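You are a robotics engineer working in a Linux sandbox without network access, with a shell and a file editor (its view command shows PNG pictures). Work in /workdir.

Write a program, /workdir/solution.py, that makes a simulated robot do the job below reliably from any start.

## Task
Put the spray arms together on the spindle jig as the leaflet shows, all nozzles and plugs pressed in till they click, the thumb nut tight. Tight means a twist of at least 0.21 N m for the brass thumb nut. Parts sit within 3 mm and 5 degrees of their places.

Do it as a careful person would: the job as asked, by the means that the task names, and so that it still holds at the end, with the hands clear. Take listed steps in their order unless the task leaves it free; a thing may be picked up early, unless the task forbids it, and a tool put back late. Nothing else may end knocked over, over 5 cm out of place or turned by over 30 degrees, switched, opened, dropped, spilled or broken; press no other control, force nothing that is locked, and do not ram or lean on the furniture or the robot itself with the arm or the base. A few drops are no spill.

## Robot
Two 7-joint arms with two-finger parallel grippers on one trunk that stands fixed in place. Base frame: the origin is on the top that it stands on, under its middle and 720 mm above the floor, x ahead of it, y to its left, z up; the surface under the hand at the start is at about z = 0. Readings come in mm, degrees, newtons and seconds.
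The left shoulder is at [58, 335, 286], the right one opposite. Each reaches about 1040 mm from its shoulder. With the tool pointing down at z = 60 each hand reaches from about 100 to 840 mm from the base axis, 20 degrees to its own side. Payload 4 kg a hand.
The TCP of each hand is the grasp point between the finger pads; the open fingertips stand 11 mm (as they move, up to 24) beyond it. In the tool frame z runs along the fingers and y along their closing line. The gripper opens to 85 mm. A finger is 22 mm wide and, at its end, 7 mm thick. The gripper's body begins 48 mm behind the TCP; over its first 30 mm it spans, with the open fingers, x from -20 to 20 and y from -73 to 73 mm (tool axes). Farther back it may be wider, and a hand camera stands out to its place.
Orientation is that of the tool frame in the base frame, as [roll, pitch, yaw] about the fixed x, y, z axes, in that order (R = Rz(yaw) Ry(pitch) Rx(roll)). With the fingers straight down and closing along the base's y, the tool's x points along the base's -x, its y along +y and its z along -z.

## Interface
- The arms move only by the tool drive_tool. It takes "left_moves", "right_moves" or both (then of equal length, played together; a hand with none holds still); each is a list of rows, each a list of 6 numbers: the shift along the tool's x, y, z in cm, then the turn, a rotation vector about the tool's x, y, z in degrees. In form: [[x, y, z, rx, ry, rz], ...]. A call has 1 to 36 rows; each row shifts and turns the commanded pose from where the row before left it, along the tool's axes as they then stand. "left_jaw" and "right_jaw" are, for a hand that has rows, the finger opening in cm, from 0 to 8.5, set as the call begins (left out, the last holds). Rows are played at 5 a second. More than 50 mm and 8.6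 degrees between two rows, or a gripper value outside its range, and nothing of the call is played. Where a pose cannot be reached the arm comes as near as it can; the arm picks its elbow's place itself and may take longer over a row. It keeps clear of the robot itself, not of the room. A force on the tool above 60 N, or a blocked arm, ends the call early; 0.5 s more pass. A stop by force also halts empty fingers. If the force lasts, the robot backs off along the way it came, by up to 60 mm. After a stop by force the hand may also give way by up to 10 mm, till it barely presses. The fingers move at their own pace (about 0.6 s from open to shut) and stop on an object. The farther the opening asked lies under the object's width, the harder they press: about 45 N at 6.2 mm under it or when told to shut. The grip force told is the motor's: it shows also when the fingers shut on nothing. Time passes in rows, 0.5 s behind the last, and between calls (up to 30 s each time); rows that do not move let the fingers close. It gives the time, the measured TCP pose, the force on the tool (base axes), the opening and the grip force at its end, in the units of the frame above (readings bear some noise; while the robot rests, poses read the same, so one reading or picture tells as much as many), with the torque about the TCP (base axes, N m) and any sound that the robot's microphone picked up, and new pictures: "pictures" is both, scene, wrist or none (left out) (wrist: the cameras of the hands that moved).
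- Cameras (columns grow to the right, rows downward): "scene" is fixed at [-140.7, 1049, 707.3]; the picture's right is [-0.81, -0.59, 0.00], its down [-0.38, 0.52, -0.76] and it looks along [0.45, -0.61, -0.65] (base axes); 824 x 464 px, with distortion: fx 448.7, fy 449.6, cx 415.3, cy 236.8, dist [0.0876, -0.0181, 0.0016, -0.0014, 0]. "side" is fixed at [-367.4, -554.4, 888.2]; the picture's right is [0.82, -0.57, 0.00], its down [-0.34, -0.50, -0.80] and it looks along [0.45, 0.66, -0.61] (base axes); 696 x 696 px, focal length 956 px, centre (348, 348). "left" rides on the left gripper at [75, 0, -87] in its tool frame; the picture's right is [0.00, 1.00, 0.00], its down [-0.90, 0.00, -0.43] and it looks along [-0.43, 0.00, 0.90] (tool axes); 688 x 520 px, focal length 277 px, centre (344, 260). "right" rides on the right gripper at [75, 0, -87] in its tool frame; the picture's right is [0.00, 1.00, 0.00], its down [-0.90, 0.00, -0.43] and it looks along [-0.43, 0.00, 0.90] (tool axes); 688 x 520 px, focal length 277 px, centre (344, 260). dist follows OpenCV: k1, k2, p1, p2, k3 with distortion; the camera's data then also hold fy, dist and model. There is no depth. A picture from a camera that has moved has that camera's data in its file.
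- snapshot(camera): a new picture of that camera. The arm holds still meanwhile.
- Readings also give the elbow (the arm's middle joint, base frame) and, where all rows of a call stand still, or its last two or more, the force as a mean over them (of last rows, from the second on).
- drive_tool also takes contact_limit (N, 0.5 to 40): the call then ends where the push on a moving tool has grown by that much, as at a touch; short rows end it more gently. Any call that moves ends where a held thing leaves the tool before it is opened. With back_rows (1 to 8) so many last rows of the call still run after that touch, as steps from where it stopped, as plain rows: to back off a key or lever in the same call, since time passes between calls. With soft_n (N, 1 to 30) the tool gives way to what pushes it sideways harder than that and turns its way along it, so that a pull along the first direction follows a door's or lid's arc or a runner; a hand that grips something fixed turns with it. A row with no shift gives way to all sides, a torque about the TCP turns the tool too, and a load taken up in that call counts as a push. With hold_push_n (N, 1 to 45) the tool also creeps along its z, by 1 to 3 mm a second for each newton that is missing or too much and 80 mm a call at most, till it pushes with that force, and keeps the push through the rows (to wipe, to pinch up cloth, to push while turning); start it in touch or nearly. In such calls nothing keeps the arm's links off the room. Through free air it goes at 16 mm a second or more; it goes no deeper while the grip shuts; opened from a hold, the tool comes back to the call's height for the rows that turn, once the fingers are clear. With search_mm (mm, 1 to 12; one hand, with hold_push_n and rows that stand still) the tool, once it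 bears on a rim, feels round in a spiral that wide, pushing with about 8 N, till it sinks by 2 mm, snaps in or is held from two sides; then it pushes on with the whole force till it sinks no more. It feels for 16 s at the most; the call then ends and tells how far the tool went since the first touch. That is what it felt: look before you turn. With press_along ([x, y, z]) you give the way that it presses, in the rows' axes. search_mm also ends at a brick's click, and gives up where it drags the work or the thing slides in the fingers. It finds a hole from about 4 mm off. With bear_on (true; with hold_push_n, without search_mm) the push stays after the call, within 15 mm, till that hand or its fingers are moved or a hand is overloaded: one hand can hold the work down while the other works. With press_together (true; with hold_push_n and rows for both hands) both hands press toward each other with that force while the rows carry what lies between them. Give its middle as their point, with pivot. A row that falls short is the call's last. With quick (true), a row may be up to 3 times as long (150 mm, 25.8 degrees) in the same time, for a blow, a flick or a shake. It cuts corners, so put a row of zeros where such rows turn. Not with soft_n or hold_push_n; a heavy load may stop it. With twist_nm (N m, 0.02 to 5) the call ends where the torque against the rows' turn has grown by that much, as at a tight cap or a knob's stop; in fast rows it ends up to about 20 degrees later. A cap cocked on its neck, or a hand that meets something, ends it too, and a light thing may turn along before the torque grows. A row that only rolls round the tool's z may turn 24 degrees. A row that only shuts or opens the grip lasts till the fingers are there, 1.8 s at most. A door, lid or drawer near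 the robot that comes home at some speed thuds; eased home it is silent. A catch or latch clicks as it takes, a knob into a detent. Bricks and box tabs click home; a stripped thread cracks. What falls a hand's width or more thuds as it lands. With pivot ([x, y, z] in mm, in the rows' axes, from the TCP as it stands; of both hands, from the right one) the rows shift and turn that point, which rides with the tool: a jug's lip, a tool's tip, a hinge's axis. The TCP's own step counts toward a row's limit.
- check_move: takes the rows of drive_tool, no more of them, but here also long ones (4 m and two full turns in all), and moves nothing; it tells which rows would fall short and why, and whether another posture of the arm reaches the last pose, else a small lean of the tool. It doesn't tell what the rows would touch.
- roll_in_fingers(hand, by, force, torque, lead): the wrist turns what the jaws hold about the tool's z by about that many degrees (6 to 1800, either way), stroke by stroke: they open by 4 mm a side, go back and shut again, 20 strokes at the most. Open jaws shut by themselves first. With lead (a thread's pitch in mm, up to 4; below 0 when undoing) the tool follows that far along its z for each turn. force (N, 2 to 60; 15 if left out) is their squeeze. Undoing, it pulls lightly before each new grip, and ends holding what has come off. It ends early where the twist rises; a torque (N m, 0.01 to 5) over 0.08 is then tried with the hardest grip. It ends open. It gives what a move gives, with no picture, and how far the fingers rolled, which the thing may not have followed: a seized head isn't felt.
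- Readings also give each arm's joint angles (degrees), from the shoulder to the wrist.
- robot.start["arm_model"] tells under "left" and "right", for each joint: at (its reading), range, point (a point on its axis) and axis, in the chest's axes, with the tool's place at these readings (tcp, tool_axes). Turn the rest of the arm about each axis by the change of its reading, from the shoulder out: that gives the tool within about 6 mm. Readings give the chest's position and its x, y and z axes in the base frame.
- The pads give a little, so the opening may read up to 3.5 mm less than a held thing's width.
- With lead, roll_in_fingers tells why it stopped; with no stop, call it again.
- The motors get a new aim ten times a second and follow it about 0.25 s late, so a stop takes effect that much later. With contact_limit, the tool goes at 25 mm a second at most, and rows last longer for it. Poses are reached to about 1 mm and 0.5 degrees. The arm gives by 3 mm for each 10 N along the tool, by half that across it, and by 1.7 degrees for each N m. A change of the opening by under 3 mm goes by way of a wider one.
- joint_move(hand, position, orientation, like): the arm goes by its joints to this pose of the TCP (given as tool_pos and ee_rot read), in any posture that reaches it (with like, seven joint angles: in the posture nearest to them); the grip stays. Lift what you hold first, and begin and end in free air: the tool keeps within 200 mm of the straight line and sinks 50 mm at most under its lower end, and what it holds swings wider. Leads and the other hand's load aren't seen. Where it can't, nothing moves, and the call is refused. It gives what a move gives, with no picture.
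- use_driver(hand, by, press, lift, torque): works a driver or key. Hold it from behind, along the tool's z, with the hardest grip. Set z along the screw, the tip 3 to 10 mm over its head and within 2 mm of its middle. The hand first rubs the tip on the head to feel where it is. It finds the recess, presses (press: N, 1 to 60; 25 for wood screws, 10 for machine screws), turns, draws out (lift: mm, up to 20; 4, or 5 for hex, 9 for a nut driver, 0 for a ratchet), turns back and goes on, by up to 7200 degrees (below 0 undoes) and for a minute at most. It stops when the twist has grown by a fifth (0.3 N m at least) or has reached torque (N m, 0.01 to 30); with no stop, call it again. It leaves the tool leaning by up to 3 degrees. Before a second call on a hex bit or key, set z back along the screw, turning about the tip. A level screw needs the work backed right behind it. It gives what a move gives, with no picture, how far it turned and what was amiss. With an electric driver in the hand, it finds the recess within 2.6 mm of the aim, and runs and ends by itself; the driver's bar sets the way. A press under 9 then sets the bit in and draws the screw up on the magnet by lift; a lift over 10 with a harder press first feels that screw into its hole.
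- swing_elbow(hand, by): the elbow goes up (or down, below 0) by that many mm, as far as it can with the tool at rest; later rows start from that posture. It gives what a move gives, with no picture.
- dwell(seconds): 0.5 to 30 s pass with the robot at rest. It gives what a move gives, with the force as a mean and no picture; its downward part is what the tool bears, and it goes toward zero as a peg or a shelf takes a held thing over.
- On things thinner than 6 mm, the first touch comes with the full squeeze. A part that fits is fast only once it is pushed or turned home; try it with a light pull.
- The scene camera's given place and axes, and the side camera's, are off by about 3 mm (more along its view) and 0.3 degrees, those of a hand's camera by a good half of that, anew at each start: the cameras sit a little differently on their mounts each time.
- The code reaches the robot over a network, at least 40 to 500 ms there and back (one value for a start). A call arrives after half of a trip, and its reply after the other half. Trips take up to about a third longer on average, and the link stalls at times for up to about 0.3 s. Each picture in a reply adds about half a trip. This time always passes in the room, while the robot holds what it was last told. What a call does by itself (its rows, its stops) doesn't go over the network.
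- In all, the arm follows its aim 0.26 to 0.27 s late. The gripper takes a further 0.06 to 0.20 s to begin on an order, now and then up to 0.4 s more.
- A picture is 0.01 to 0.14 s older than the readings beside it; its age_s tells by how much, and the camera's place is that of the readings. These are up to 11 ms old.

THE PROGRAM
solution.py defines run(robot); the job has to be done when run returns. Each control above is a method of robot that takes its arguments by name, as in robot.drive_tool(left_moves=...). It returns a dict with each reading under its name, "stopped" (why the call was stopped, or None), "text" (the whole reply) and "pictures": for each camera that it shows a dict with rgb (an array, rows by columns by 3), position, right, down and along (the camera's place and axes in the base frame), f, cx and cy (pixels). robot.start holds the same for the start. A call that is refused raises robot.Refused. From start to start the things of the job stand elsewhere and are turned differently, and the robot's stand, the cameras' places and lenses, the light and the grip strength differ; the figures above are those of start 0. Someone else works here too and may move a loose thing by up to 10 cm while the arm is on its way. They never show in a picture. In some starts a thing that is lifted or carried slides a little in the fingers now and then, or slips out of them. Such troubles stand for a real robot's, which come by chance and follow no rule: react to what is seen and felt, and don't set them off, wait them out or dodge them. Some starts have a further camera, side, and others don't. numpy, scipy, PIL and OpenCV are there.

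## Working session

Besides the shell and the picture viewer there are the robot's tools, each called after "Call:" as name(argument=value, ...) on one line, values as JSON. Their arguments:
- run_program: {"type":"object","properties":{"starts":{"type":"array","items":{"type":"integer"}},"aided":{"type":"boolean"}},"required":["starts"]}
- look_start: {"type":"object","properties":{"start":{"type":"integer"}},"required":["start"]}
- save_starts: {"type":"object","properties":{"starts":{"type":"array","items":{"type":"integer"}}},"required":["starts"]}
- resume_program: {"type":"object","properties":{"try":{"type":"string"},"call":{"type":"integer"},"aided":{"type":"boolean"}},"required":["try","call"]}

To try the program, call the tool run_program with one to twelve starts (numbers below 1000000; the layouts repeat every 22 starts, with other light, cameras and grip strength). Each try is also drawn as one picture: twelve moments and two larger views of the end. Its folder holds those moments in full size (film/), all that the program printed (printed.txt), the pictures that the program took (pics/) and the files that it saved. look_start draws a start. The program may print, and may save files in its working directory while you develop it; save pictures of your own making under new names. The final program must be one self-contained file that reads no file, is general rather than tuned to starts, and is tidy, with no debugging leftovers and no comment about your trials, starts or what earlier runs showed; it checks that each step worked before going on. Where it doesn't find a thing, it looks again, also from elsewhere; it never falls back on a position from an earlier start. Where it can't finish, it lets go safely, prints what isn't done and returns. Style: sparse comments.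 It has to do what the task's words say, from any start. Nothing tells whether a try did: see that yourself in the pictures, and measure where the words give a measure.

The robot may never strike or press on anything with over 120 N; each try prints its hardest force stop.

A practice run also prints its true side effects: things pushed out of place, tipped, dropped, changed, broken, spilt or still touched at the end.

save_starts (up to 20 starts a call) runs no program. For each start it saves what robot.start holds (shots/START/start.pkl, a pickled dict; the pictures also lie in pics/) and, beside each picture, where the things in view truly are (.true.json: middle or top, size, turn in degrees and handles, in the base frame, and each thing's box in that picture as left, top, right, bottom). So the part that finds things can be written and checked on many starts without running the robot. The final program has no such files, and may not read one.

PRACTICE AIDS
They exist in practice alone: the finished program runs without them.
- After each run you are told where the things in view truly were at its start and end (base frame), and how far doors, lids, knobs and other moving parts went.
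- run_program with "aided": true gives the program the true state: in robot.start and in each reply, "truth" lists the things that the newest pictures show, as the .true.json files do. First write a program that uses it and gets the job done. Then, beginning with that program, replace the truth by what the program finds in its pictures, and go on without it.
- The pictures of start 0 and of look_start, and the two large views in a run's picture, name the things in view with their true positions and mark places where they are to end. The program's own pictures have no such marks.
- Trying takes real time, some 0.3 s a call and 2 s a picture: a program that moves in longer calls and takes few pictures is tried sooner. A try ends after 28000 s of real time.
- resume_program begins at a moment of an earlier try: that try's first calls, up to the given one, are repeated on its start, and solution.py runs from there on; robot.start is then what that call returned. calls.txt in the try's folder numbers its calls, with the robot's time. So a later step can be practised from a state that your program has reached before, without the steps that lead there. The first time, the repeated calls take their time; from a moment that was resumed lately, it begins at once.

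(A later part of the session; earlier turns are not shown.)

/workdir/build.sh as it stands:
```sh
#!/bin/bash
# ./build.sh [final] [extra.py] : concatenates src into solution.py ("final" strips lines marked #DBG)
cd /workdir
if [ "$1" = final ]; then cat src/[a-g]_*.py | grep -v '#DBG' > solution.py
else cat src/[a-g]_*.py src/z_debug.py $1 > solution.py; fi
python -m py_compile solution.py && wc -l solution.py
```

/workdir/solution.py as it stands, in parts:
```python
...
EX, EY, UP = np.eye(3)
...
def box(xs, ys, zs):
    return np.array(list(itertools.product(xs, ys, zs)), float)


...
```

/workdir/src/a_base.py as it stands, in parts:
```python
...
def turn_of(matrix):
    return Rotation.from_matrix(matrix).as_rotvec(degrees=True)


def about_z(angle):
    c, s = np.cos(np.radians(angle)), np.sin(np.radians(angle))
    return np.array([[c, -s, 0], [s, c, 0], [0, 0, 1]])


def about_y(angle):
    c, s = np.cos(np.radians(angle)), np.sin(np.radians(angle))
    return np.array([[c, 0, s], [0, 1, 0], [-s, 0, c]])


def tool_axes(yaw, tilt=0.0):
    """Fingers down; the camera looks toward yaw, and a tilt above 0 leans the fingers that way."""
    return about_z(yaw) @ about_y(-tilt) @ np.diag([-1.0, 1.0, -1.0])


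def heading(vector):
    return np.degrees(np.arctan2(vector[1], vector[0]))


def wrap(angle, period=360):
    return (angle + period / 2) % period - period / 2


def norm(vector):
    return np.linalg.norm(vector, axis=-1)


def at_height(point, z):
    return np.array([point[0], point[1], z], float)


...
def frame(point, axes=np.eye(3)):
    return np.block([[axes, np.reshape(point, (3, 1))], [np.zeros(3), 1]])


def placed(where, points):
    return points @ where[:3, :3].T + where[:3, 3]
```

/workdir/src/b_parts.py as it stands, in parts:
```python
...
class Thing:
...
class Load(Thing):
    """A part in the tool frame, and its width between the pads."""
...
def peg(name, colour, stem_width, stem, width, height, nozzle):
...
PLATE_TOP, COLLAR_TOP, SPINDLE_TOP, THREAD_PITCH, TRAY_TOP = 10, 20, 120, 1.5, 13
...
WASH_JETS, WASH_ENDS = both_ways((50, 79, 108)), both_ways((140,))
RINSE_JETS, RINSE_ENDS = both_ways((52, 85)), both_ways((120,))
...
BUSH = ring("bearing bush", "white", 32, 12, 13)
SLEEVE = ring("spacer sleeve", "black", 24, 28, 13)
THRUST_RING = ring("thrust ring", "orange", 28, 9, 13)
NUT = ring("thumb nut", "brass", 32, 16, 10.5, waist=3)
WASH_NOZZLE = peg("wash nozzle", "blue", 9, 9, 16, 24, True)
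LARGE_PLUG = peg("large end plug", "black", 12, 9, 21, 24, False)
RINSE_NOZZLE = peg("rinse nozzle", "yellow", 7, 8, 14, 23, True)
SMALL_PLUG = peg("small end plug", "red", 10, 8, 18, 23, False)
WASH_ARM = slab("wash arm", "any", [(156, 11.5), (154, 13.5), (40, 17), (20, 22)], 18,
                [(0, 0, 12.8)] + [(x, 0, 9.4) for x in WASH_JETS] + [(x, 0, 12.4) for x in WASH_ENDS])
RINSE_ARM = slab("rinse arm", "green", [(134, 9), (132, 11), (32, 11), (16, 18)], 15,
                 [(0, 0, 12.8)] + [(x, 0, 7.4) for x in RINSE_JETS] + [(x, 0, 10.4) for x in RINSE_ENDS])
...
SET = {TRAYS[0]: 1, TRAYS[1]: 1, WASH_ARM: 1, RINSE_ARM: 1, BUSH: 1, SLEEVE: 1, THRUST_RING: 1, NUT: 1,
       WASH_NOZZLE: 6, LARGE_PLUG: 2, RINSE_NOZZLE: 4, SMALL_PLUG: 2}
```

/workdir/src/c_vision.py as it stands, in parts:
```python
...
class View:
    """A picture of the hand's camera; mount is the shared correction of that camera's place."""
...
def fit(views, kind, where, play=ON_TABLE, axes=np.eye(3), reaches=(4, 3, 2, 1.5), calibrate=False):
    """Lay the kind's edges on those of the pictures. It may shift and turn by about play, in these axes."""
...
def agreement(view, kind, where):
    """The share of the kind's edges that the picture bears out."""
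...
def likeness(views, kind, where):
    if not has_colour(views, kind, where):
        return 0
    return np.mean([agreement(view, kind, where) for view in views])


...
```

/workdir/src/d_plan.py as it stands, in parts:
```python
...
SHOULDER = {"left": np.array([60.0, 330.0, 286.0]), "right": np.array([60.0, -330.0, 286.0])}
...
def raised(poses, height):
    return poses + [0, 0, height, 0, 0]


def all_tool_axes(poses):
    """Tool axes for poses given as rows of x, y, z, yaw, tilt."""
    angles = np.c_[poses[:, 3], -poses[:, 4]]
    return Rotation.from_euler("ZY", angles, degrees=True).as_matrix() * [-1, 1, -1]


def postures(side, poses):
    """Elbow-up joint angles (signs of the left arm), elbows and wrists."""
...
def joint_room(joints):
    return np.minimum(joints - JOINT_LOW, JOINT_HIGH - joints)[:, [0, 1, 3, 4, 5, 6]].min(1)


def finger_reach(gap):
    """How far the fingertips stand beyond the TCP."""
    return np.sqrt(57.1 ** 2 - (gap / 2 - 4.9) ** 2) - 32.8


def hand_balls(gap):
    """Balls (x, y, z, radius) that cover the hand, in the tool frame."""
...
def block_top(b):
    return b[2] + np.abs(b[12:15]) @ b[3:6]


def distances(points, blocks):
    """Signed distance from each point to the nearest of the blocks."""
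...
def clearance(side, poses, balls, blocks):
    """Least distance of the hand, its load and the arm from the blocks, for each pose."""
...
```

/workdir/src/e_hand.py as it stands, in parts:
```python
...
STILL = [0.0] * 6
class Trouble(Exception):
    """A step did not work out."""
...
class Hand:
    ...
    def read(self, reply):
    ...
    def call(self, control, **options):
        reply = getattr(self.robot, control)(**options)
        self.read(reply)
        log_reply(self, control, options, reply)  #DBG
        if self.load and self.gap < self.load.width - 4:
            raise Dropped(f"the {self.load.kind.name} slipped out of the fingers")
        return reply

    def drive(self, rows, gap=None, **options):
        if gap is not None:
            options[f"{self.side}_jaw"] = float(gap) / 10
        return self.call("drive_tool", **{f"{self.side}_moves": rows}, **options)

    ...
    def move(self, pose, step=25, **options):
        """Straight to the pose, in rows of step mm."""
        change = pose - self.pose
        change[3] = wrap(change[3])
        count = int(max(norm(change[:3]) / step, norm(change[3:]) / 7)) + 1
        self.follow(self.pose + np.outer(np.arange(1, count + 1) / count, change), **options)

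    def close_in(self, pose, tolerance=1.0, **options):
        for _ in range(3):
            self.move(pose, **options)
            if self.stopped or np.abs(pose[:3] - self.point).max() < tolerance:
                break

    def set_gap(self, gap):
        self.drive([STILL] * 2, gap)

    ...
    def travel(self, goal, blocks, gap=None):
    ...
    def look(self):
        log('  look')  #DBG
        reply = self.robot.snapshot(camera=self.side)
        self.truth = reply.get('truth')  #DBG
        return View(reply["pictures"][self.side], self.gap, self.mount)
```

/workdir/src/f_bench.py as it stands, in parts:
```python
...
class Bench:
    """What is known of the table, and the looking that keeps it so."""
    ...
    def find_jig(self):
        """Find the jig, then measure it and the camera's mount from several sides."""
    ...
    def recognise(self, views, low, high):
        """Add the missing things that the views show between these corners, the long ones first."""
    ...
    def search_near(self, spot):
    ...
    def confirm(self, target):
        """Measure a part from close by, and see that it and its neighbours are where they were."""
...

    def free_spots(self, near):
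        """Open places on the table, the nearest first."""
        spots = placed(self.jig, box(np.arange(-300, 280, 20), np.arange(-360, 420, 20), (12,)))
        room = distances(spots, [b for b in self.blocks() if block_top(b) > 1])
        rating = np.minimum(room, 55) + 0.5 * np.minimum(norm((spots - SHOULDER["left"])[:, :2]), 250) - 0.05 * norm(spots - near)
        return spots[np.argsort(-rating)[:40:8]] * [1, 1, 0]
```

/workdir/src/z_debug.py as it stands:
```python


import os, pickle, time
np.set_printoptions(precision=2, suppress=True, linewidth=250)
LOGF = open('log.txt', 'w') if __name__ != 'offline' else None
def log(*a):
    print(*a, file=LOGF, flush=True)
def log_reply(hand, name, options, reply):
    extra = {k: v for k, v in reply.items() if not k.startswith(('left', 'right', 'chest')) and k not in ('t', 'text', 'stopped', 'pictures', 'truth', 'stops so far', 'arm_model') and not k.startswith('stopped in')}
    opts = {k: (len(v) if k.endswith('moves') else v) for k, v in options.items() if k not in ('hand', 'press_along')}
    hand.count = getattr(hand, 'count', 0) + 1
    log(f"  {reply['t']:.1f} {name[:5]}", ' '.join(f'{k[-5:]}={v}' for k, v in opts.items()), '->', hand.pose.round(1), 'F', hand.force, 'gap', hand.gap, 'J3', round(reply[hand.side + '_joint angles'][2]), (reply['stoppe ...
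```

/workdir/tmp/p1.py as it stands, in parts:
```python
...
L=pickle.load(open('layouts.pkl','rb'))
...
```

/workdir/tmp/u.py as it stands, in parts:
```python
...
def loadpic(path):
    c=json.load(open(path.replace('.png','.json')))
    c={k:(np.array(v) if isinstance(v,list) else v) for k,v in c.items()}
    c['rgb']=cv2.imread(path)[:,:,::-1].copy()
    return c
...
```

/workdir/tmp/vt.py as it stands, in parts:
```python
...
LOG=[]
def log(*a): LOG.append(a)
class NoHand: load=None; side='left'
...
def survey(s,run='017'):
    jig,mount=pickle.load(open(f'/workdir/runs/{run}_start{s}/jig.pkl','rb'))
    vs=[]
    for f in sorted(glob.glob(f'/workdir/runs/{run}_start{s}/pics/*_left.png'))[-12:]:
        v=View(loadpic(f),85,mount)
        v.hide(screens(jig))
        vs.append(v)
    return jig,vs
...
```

```bash
cd /workdir && cat > src/g_job.py <<'E'


# ---------------------------------------------------------------- choosing a grip

HOVER, OPENING, AT_EASE, PAD = 45, 11, 7, 11
FINGERTIPS = {BUSH: 1.5, WASH_ARM: 3, SLEEVE: 13, RINSE_ARM: 3, THRUST_RING: 1.5, NUT: 4.5}
TILTS = (0, 10, -10, 20, -20, 30, -30, 40, -40, 46, -50, -60)


def hold(kind, tilt=0, offset=0, along=0):
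    """An upright part between the pads: offset toward their lower corner, and an arm shifted along itself."""
    axes = tool_axes(0, tilt).T
    up = axes[:, 2]
    width = 2 * np.interp(abs(along) - PAD, *np.transpose(kind.edge[::-1])) if kind.length else kind.width
    height = FINGERTIPS.get(kind, kind.stem + 2) + (PAD - offset) * abs(up[0]) - 5 * up[2]
    return Load(kind, frame([offset * np.sign(tilt), 0, finger_reach(width) - 5] - axes @ [along, 0, height], axes), width)


def upright_holds(kind):
    """The ways to hold a standing part, each with its handicap."""
    for along in (0, 46, -46, 68, -68) if kind.length else (0,):
        for tilt in TILTS:
            offset = min(6, 0.24 * abs(tilt))
            handicap = 0.04 * abs(tilt) + abs(along) * (0.1 if kind is WASH_ARM else 0.02)
            yield handicap, hold(kind, tilt, offset, along)
            if abs(tilt) > 25:
                yield handicap + 1, hold(kind, tilt, offset / 3, along)


def lying_hold(kind, tilt, ahead, corner):
    """A lying part, its top pointing ahead (1) or back (-1), with the pads' lower corner that far from its foot."""
    axes, part = tool_axes(0, tilt).T, about_y(90 * ahead)
    tip = [PAD * np.sign(tilt), 0, finger_reach(kind.width)]
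    return Load(kind, frame(tip + axes @ (min(kind.width / 2 - 1.4, 8) * UP - corner * part[:, 2]), axes @ part), kind.width)


def turning_holds(thing):
    """The ways to hold a fallen part, each with its handicap and whether it can then be set down upright."""
    kind = thing.kind
    for handicap, tilt in ((0, -50), (0.3, 40), (0.6, 32), (0.6, -60), (1, -45)):
        lean, span = np.sign(tilt), 2 * PAD * np.cos(np.radians(tilt))
        if thing.stance == 0:
            yield handicap, lying_hold(kind, tilt, -lean, span + 2), True
        else:
            yield span / 10, lying_hold(kind, tilt, lean, kind.height - 2 - span), False
    for tilt, ahead in itertools.product((0, 15, -15, 30, -30, 44, -45), (1, -1)) if thing.stance == 0 else ():
        shift = np.sign(tilt) * ahead * (45 - abs(tilt)) / 5
        yield 4.5 + 0.01 * abs(tilt), lying_hold(kind, tilt, ahead, (kind.stem + kind.height) / 2 - shift), False


def poses_for(load, where):
    """Poses that have the load at that place."""
    axis, held = where[:3, 2], load.where[:3, 2]
    if abs(axis[2]) < 0.5:
        yaws, leans = heading(axis) + np.array([0, 180]), np.array([90, -90])
    else:
        yaws, leans = heading(where[:, 0]) + np.arange(0, 360, 180 if load.kind.length else 10), 90 - 90 * np.sign(axis[2])
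    poses = np.zeros((len(yaws), 5))
    poses[:, 3], poses[:, 4] = yaws, wrap(heading((-held[2], -held[0])) - leans)
    poses[:, :3] = where[:3, 3] - all_tool_axes(poses) @ load.where[:3, 3]
    return poses


def nearest_pose(load, where, like):
    poses = poses_for(load, where)
    return poses[norm(wrap(poses - like)[:, 3:]).argmin()]


def ease(poses, width, lift, blocks):
    """The room that the hand has on its way down to each pose; the fingertips may come close to what is below them."""
    balls = np.r_[hand_balls(width + OPENING), [ball for ball in hand_balls(width) if not ball[3]]]
    level = (poses[:, 2:3] + all_tool_axes(poses)[:, 2] @ balls[:, :3].T).min(1).max()
    tall = [b for b in blocks if block_top(b) > level - 1]
    room = np.minimum(AT_EASE, clearance("left", poses, balls[balls[:, 3] > 0], blocks))
    for height in np.linspace(0, lift, 4):
        room = np.minimum(room, joint_room(postures("left", raised(poses, height))[0]) * 2 + 3)
        hopeful = room > -3
        if hopeful.any():
            room[hopeful] = np.minimum(room[hopeful], clearance("left", raised(poses[hopeful], height), balls, tall))
    return room


def lift_over(kind, place):
    """How far above its place a part is clear of the spindle, the hole or the table."""
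    if place[2, 3] < COLLAR_TOP - 1 + 8 * (place[2, 2] < 0.5):
        return HOVER
    return 24 if kind.stem else SPINDLE_TOP + 14 - place[2, 3]


# ---------------------------------------------------------------- the job

STEPS = [BUSH, WASH_ARM, WASH_NOZZLE, LARGE_PLUG, SLEEVE, RINSE_ARM, RINSE_NOZZLE, SMALL_PLUG, THRUST_RING, NUT]
HOLES = {WASH_NOZZLE: (WASH_ARM, WASH_JETS), LARGE_PLUG: (WASH_ARM, WASH_ENDS),
         RINSE_NOZZLE: (RINSE_ARM, RINSE_JETS), SMALL_PLUG: (RINSE_ARM, RINSE_ENDS)}
PARKED = np.array([390, -520, 330, -150, 0.0])
NUT_START, NUT_TORQUE = 110.7, 0.3


def from_column(point):
    return norm((point - SHOULDER["left"])[:2])


class Job:
    def __init__(self, robot):
        self.hand, self.other = Hand(robot, "left"), Hand(robot, "right")
        self.bench = Bench(self.hand)

    def mounted(self, kind):
        return [thing for thing in self.bench.mounted if thing.kind is kind]

    def seats(self, kind):
        """The free places for a part of this kind."""
        if kind in HOLES:
            arm, spans = self.mounted(HOLES[kind][0])[0], HOLES[kind][1]
            seats = [arm.where @ frame((x, 0, arm.kind.height - kind.stem)) for x in spans]
            seats = [seat for seat in seats if all(norm((seat - peg.where)[:2, 3]) > 10 for peg in self.mounted(kind))]
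            return sorted(seats, key=lambda seat: from_column(seat[:3, 3]))
        height = COLLAR_TOP + sum(thing.kind.height for thing in self.bench.mounted if thing.kind not in HOLES)
        return [self.bench.jig @ frame(UP * (NUT_START if kind is NUT else height), about_z(90 * (kind is WASH_ARM)))]

    def table_places(self, kind, near, upright):
        spots = self.bench.free_spots(near)
        if upright:
            return [frame(spot) for spot in spots]
        return [frame(spot + UP * kind.width / 2, about_z(heading(spot - SHOULDER["left"]) + side) @ about_y(90))
                for spot in spots for side in (90, -90)]

    def easiest(self, load, places, without=None):
        """The room, the pose and the place where the load is best taken or set."""
        best, blocks = (-np.inf, None, None), self.bench.blocks(without)
        for place in places:
            poses = poses_for(load, place)
            poses = poses[np.abs(poses[:, 4]) < 70]
            if len(poses) and best[0] < AT_EASE:
                room = ease(poses, load.width, lift_over(load.kind, place), blocks)
                joints = postures("left", np.r_[[self.hand.pose], poses])[0]
                effort = np.abs(joints[1:] - joints[0]).max(1) - 3 * np.minimum(joint_room(joints[1:]), 25)
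                k = (room - 0.002 * effort).argmax()
                best = max(best, (room[k], poses[k], place), key=first)
        return best

    def ways(self, thing):
        """Holds for a part, with their handicaps and the places on the table to take it to (None: its seat)."""
        if thing.stance == 1:
            return [(handicap, load, None) for handicap, load in upright_holds(thing.kind)]
        places = [self.table_places(thing.kind, thing.middle, upright) for upright in (False, True)]
        return [(handicap, load, places[upright]) for handicap, load, upright in turning_holds(thing)]

    def plan(self, things):
        """The part to take next, the way to hold it, the pose for that and where it goes."""
        best, seats = (-np.inf, -np.inf), self.seats(things[0].kind)
        for thing in sorted(things, key=lambda thing: (thing.stance == 1, from_column(thing.middle))):
            for handicap, load, places in self.ways(thing):
                if best[0] < AT_EASE - handicap:
                    room, pose, _ = self.easiest(load, [thing.where], thing)
                    if room > 0.5 and room - handicap > best[0]:
                        room = min(room, self.easiest(load, places or seats, thing)[0])
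                        if room > 0.5:
                            best = max(best, (room - handicap, room, thing, load, pose, places), key=first)
            if best[1] > 3:
                break
        if best[1] < 0:
            raise Trouble(f"there is no room to handle the {things[0].kind.name}")
        log('plan', best[2].kind.name, best[2].where[:3, 3], 'room', round(best[1], 1), best[4], 'stance', best[2].stance)  #DBG
        return best[2:]

    def pick(self, thing, load, pose):
        hand, bench = self.hand, self.bench
        hand.travel(raised(pose, HOVER), bench.blocks(), gap=load.width + OPENING)
        bench.confirm(thing)
        hand.move(raised(nearest_pose(load, thing.where, pose), max(thing.kind.height, 20) + 2), step=10)
        bench.confirm(thing)
        pose = nearest_pose(load, thing.where, pose)
        hand.move(raised(pose, 5), step=5, contact_limit=4)
        if not hand.stopped:
            hand.move(pose, step=3, contact_limit=4)
        if hand.point[2] < pose[2] + 2:
            hand.set_gap(load.width - 12)
        bench.loose.remove(thing)
        if not -4 < hand.gap - load.width < 2:
            hand.set_gap(load.width + OPENING)
            hand.move(raised(pose, HOVER))
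            bench.search_near(thing.middle)
            raise Trouble(f"the {thing.kind.name} could not be gripped")
        foot = placed(np.linalg.inv(hand.where), thing.where[:3, 3])
        log('   held', foot - load.where[:3, 3])  #DBG
        hand.load = Load(thing.kind, frame(foot * [1, 0, 1], load.where[:3, :3]), load.width)
        hand.move(raised(pose, HOVER), step=12)

    def measure_load(self):
        hand = self.hand
        views, kind, where = [hand.look()], hand.load.kind, hand.where @ hand.load.where
        found = fit(views, kind, where, [2, 1, 2, 1e-3, 10, 1e-3], hand.axes, (6, 4, 3, 2, 1.5))
        change = np.linalg.inv(hand.where) @ found
        shift = Thing(kind, change).middle - hand.load.middle  #DBG
        true = sorted([(norm(np.array(t['centre']) - Thing(kind, where).middle), hand.axes.T @ (np.array(t['centre']) - Thing(kind, where).middle), t['tilt']) for t in (hand.truth or []) if t['name'] == kind.name], key=first)[:1]  #DBG
        log('   load', kind.name, shift, 'perp', round(shift @ [0.81, 0, 0.58], 1), turn_of(change[:3, :3] @ hand.load.where[:3, :3].T)[1].round(1), np.array([agreement(views[0], kind, w) for w in (where, found)]), *[('TRUE', t[1].round(1).tolist(), t[2]) for t in true if t[0] < 25])  #DBG

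    def carry(self, places):
        """Bring the load over the best of the places."""
        hand = self.hand
        room, pose, place = self.easiest(hand.load, places)
        if room < 0:
            raise Trouble(f"there is no room to set the {hand.load.kind.name}")
        log('put', hand.load.kind.name, place[:3, 3], 'room', round(room, 1), pose)  #DBG
        hand.travel(raised(pose, lift_over(hand.load.kind, place)), self.bench.blocks())
        self.measure_load()
        return pose, place

    def release(self, lift):
        hand = self.hand
        width, hand.load = hand.load.width, None
        hand.set_gap(width + OPENING - 2)
        hand.move(raised(hand.pose, max(lift, 35)), step=12)

    def set_down(self, places):
        hand, kind = self.hand, self.hand.load.kind
        pose, place = self.carry(places)
        hand.move(raised(pose, 4), step=5, contact_limit=3)
        if not hand.stopped:
            hand.move(raised(pose, -6), step=1, contact_limit=2)
        self.release(HOVER)
        self.bench.loose.append(Thing(kind, place))

    def press(self, force, search):
        down = self.hand.axes.T @ -UP
        self.hand.drive([STILL] * 4, hold_push_n=force, search_mm=search, press_along=down.tolist())

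    def slide_on(self, pose, lift):
        hand = self.hand
        hand.move(raised(pose, lift - 11), step=5)
        for _ in range(4):
            hand.move(raised(pose, min(5, hand.point[2] - pose[2] - 1)), step=4, contact_limit=5)
            if not hand.stopped:
                hand.move(raised(pose, -3), step=1.5, contact_limit=4)
            if hand.point[2] < pose[2] + 1.5:
                return
            self.press(9, 4)
            pose[:2] = hand.point[:2]
        raise Trouble(f"the {hand.load.kind.name} does not go down the spindle")

    def click_in(self, pose):
        hand, kind = self.hand, self.hand.load.kind
        hand.move(raised(pose, kind.stem + 5), step=5)
        hand.sounds = ""
        hand.move(raised(pose, 1), step=1.5, contact_limit=3)
        self.press(30, 1 if hand.point[2] < pose[2] + kind.stem - 1.5 else 5)
        if not hand.sounds or hand.point[2] > pose[2] + 2:
            raise Trouble(f"a {kind.name} did not click in")

    def mount(self):
        hand, kind = self.hand, self.hand.load.kind
        pose, seat = self.carry(self.seats(kind))
        lift = lift_over(kind, seat)
        if kind in HOLES:
            self.click_in(pose)
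        else:
            self.slide_on(pose, lift)
        log('   seated', (hand.where @ hand.load.where)[:3, 3] - seat[:3, 3])  #DBG
        self.release(lift)
        self.bench.mounted.append(Thing(kind, seat))
        self.inspect(self.bench.mounted[-1])

    def inspect(self, thing):
        views = [self.hand.look()]
        found = fit(views, thing.kind, thing.where, [0.5, 0.5, 5, 1e-3, 1e-3, 1], reaches=(5, 3, 2, 1.5))
        log('   inspect', thing.kind.name, (found - thing.where)[:3, 3], round(likeness(views, thing.kind, found), 2))  #DBG
        arm = self.mounted(HOLES[thing.kind][0])[0] if thing.kind in HOLES else thing
        if arm.kind.length:
            nominal = self.bench.jig @ frame(UP * arm.where[2, 3], about_z(90 * (arm.kind is WASH_ARM)))
            arm.where = fit(views, arm.kind, nominal, [0.1, 0.1, 1e-3, 1e-3, 1e-3, 0.4], reaches=(3, 2, 1.5))
            log('   arm', (arm.where - nominal)[:2, 3], round(heading(arm.where[:, 0]) - heading(nominal[:, 0]), 2), round(agreement(views[0], arm.kind, arm.where), 2))  #DBG

    def tighten(self):
        hand, nut = self.hand, self.mounted(NUT)[0]
        pose = nearest_pose(hold(NUT), nut.where, np.r_[nut.middle, heading(nut.middle - SHOULDER["left"]) - 100, 0])
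        hand.travel(raised(pose, 30), self.bench.blocks(), gap=NUT.width + 12)
        hand.move(raised(pose, 12), step=6)
        hand.close_in(pose, step=4, contact_limit=5)
        for _ in range(6):
            reply = hand.call("roll_in_fingers", hand="left", by=1200, force=20, torque=NUT_TORQUE, lead=THREAD_PITCH)
            if "torque" in (hand.stopped or "") and abs(reply["fingers rolled"]) < 10:
                break
        hand.move(raised(hand.pose, 40))
        self.inspect(Thing(NUT, frame(at_height(nut.middle, 102))))
        hand.move(raised(hand.pose, 60))

    def next_move(self, kind):
        """Mount one part of this kind, or bring one that has fallen over nearer to standing."""
        bench = self.bench
        if not any(thing.kind is kind for thing in bench.loose):
            bench.survey()
        things = [thing for thing in bench.loose if thing.kind is kind]
        if not things:
            raise Trouble(f"the {kind.name} was not found")
        thing, load, pose, places = self.plan(things)
        self.pick(thing, load, pose)
        if places:
            self.set_down(places)
        else:
            self.mount()

    def recover(self):
        hand, load = self.hand, self.hand.load
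        if load and hand.gap < load.width - 4:
            hand.load = None
            hand.look()  #DBG
            self.bench.search_near(hand.point)
        elif load:
            hand.move(raised(hand.pose, 25))
            upright = hand.axes[2] @ load.where[:3, 2] > 0.7
            self.set_down(self.table_places(load.kind, hand.point, upright))

    def fit_part(self, kind):
        count, last = len(self.mounted(kind)), None
        for _ in range(8):
            try:
                self.recover()
                self.next_move(kind)
            except Trouble as trouble:
                last = trouble
                log('TROUBLE', trouble); print(trouble)  #DBG
            if len(self.mounted(kind)) > count:
                return
        raise last or Trouble(f"the {kind.name} could not be stood up")

    def run(self):
        bench = self.bench
        self.other.travel(PARKED, bench.blocks() + self.hand.blocks())
        bench.parked = self.other.blocks()
        bench.survey(bench.find_jig())
        for kind in STEPS:
            for _ in range(SET[kind]):
                self.fit_part(kind)
        self.tighten()


def run(robot):
    job = Job(robot)
    try:
        job.run()
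        print("The spray arms are assembled and the thumb nut is tight.")
    except (Trouble, robot.Refused) as trouble:
        print(f"Not done: {trouble}")
E
cd tmp && cat > p2.py <<'E'
from vt import *
from p1 import L,kind_of
import p1
jig,ts=L[34]
rng=np.random.default_rng(1)
j=Job.__new__(Job);j.hand=NoHand();j.hand.pose=np.array([400,50,270,-210,-12.]);b=j.bench=Bench(j.hand);b.jig=jig
K={(k.name,k.length):k for k in SET}
b.mounted=[Thing(BUSH,jig@frame((0,0,20))),Thing(WASH_ARM,jig@frame((0,0,32),about_z(90))),Thing(RINSE_ARM,jig@frame((0,0,78)))]
for kind in (WASH_NOZZLE,LARGE_PLUG,RINSE_NOZZLE,SMALL_PLUG,SLEEVE,NUT):
  for stance in (0,-1):
    if stance and not kind.stem: continue
    out=[]
    for k in range(8):
        b.loose=[Thing(K[n,l],w) for n,l,w in ts if l and 'arm' not in n]
        while True:
            p=placed(jig,np.r_[rng.uniform((-300,-380),(250,430)),0])
            w=frame(p+UP*kind.width/2,about_z(rng.uniform(0,360))@about_y(90)) if stance==0 else frame(p+UP*kind.height,about_y(180))
            if distances(p+12*UP,[x for x in b.blocks() if block_top(x)>1])>30: break
        t=Thing(kind,w);b.loose.append(t)
        try:
            thing,load,pose,places=j.plan([t]);r,p2,pl=j.easiest(load,places,t)
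            out.append(f'{pose[4]:.0f}>{p2[4]:.0f}{"U" if pl[2,2]>.5 else "L"}(r{LOG[-1][4]:.0f})')
        except Trouble as e: out.append(f'FAIL{p[:2].round()}')
    print(kind.name,stance,*out)
E
python p2.py
cat > r5.py <<'E'
from vt import *
fs=sorted(glob.glob('/workdir/runs/018_start34/pics/*left.png'))
import re
line=[l for l in open('/workdir/runs/018_start34/log.txt') if l.startswith('jig')][0]
a=[float(x) for x in re.findall(r'-?\d+\.\d*(?:e-?\d+)?',line)]
jig=frame((a[0],a[1],0),about_z(a[2]));mount=np.array(a[3:9])
b=Bench(NoHand());b.jig=jig
for n,g in ((154,85),(156,27),(165,85),(167,27),(175,85),(178,27)):
    v=View(loadpic(f'/workdir/runs/018_start34/pics/{n}_left.png'),g,mount);LOG.clear();t0=time.time()
    b.loose=[];b.missing=lambda:[WASH_NOZZLE]
    b.recognise([v],np.array([230,780]),np.array([340,870]))
    print(n,round(time.time()-t0,1),LOG,[round(heading(t.where[:,2])) for t in b.loose])
E
python r5.py
```

```text
wash nozzle 0 15>15L(r7) 0>0L(r7) 30>30L(r7) 15>15L(r7) 44>44L(r7) 30>30L(r7) 0>0L(r7) 40>-50U(r7)
wash nozzle -1 FAIL[151.  56.] 45>-45L(r7) 30>-60L(r7) FAIL[164. 508.] 40>-50L(r7) FAIL[128. 381.] 40>-50L(r7) 30>-60L(r7)
large end plug 0 40>-50U(r5) 40>-50U(r7) FAIL[144. 311.] 40>-50U(r7) 30>30L(r4) 15>15L(r7) 30>30L(r7) 32>-58U(r7)
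large end plug -1 FAIL[162.  98.] 45>-45L(r7) FAIL[208. 613.] 45>-45L(r3) FAIL[114. 584.] FAIL[149. 308.] 45>-45L(r1) 45>-45L(r7)
rinse nozzle 0 15>15L(r7) 0>0L(r7) 0>0L(r7) 15>15L(r7) 0>0L(r7) 40>-50U(r1) 15>15L(r7) 0>0L(r2)
rinse nozzle -1 FAIL[151. 425.] 40>-50L(r7) 30>-60L(r7) FAIL[ 97. 476.] FAIL[189. 204.] FAIL[164. 326.] 40>-50L(r7) -50>40L(r7)
small end plug 0 0>0L(r7) 40>-50U(r7) 0>0L(r7) 40>-50U(r7) FAIL[ 81. 125.] FAIL[ 74. 161.] 40>-50U(r7) 30>30L(r7)
small end plug -1 FAIL[83. 55.] 45>-45L(r7) -50>40L(r7) FAIL[143. 498.] FAIL[154. 187.] FAIL[163. 621.] FAIL[141. 383.] 30>-60L(r7)
spacer sleeve 0 0>0L(r7) 0>0L(r7) 0>0L(r7) -50>40U(r7) 30>30L(r7) 0>0L(r7) FAIL[67. 65.] 30>30L(r7)
thumb nut 0 0>0L(r7) 0>0L(r7) 15>15L(r7) 44>44L(r7) 15>15L(r7) 15>15L(r7) 15>15L(r7) FAIL[ 46. 122.]
154 0.1 [('found', 'wash nozzle', array([271.6, 822.8,   8. ]), np.float64(0.8), 0)] [-10]
156 0.1 [('found', 'wash nozzle', array([271.1, 822.4,   8. ]), np.float64(0.77), 0)] [-11]
165 0.1 [('found', 'wash nozzle', array([275.3, 829.7,   8. ]), np.float64(0.85), 0)] [-33]
167 0.1 [('found', 'wash nozzle', array([275. , 829.3,   8. ]), np.float64(0.79), 0)] [-33]
175 0.1 [('found', 'wash nozzle', array([283.7, 838.5,   8. ]), np.float64(0.88), 0)] [-55]
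178 0.1 [('found', 'wash nozzle', array([283.4, 838.3,   8. ]), np.float64(0.78), 0)] [-55]
```

```bash
cd /workdir && python - <<'E'
p='src/f_bench.py'
s=open(p).read()
a=s.index('    def free_spots')
s=s[:a]+'''    def free_spots(self, near):
        """Open places on the table, well apart and the best first."""
        spots = placed(self.jig, box(np.arange(-300, 280, 20), np.arange(-360, 420, 20), (12,)))
        room = distances(spots, [b for b in self.blocks() if block_top(b) > 1])
        rating = np.minimum(room, 55) + 0.4 * np.minimum(norm((spots - SHOULDER["left"])[:, :2]), 330) - 0.05 * norm(spots - near)
        chosen = []
        for k in np.argsort(-rating):
            if room[k] > 25 and all(norm(spots[k] - spot) > 70 for spot in chosen):
                chosen.append(spots[k])
        return [at_height(spot, 0) for spot in chosen[:6]]
'''
open(p,'w').write(s)
p='src/g_job.py'
s=open(p).read()
s=s.replace("for side in (90, -90)]","for side in (120, -120, 90, -90, 60, -60, 160, -160)]")
open(p,'w').write(s)
E
cd tmp && time python p2.py
```

```text
wash nozzle 0 40>-50U(r7) 0>0L(r7) 40>-50U(r7) 40>-50U(r7) 44>44L(r7) 30>30L(r7) 0>0L(r7) 40>-50U(r7)
wash nozzle -1 40>-50L(r7) 30>-60L(r7) 30>-60L(r7) 45>-45L(r4) 30>-60L(r7) FAIL[128. 381.] 30>-60L(r7) 30>-60L(r7)
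large end plug 0 40>-50U(r5) 40>-50U(r7) FAIL[144. 311.] 40>-50U(r7) 30>30L(r4) 15>15L(r7) 30>30L(r7) 32>-58U(r7)
large end plug -1 30>-60L(r7) 40>-50L(r7) 45>-45L(r7) 30>-60L(r7) 45>-45L(r7) FAIL[149. 308.] 40>-50L(r7) 45>-45L(r7)
rinse nozzle 0 40>-50U(r7) 40>-50U(r7) 0>0L(r7) 40>-50U(r7) 32>-58U(r7) 40>-50U(r1) 40>-50U(r4) 0>0L(r2)
rinse nozzle -1 45>-45L(r7) 30>-60L(r7) 30>-60L(r7) 45>-45L(r7) 30>-60L(r7) FAIL[164. 326.] 30>-60L(r7) -50>40L(r7)
small end plug 0 32>-58U(r7) 40>-50U(r7) 0>0L(r7) 40>-50U(r7) FAIL[ 81. 125.] FAIL[ 74. 161.] 40>-50U(r7) 40>-50U(r7)
small end plug -1 40>-50L(r7) 30>-60L(r7) 30>-60L(r7) 45>-45L(r4) 30>-60L(r7) 40>-50L(r7) 45>-45L(r7) 30>-60L(r7)
spacer sleeve 0 0>0L(r7) 0>0L(r7) 0>0L(r7) -50>40U(r7) 40>-50U(r7) 0>0L(r7) FAIL[67. 65.] 40>-50U(r7)
thumb nut 0 40>-50U(r7) 0>0L(r7) 15>15L(r7) 44>44L(r7) 15>15L(r7) 40>-50U(r7) 40>-50U(r7) FAIL[ 46. 122.]
real	0m15.750s
user	0m15.921s
sys	0m0.032s
```

```bash
cd /workdir && ./build.sh
```

```text
1248 solution.py
```

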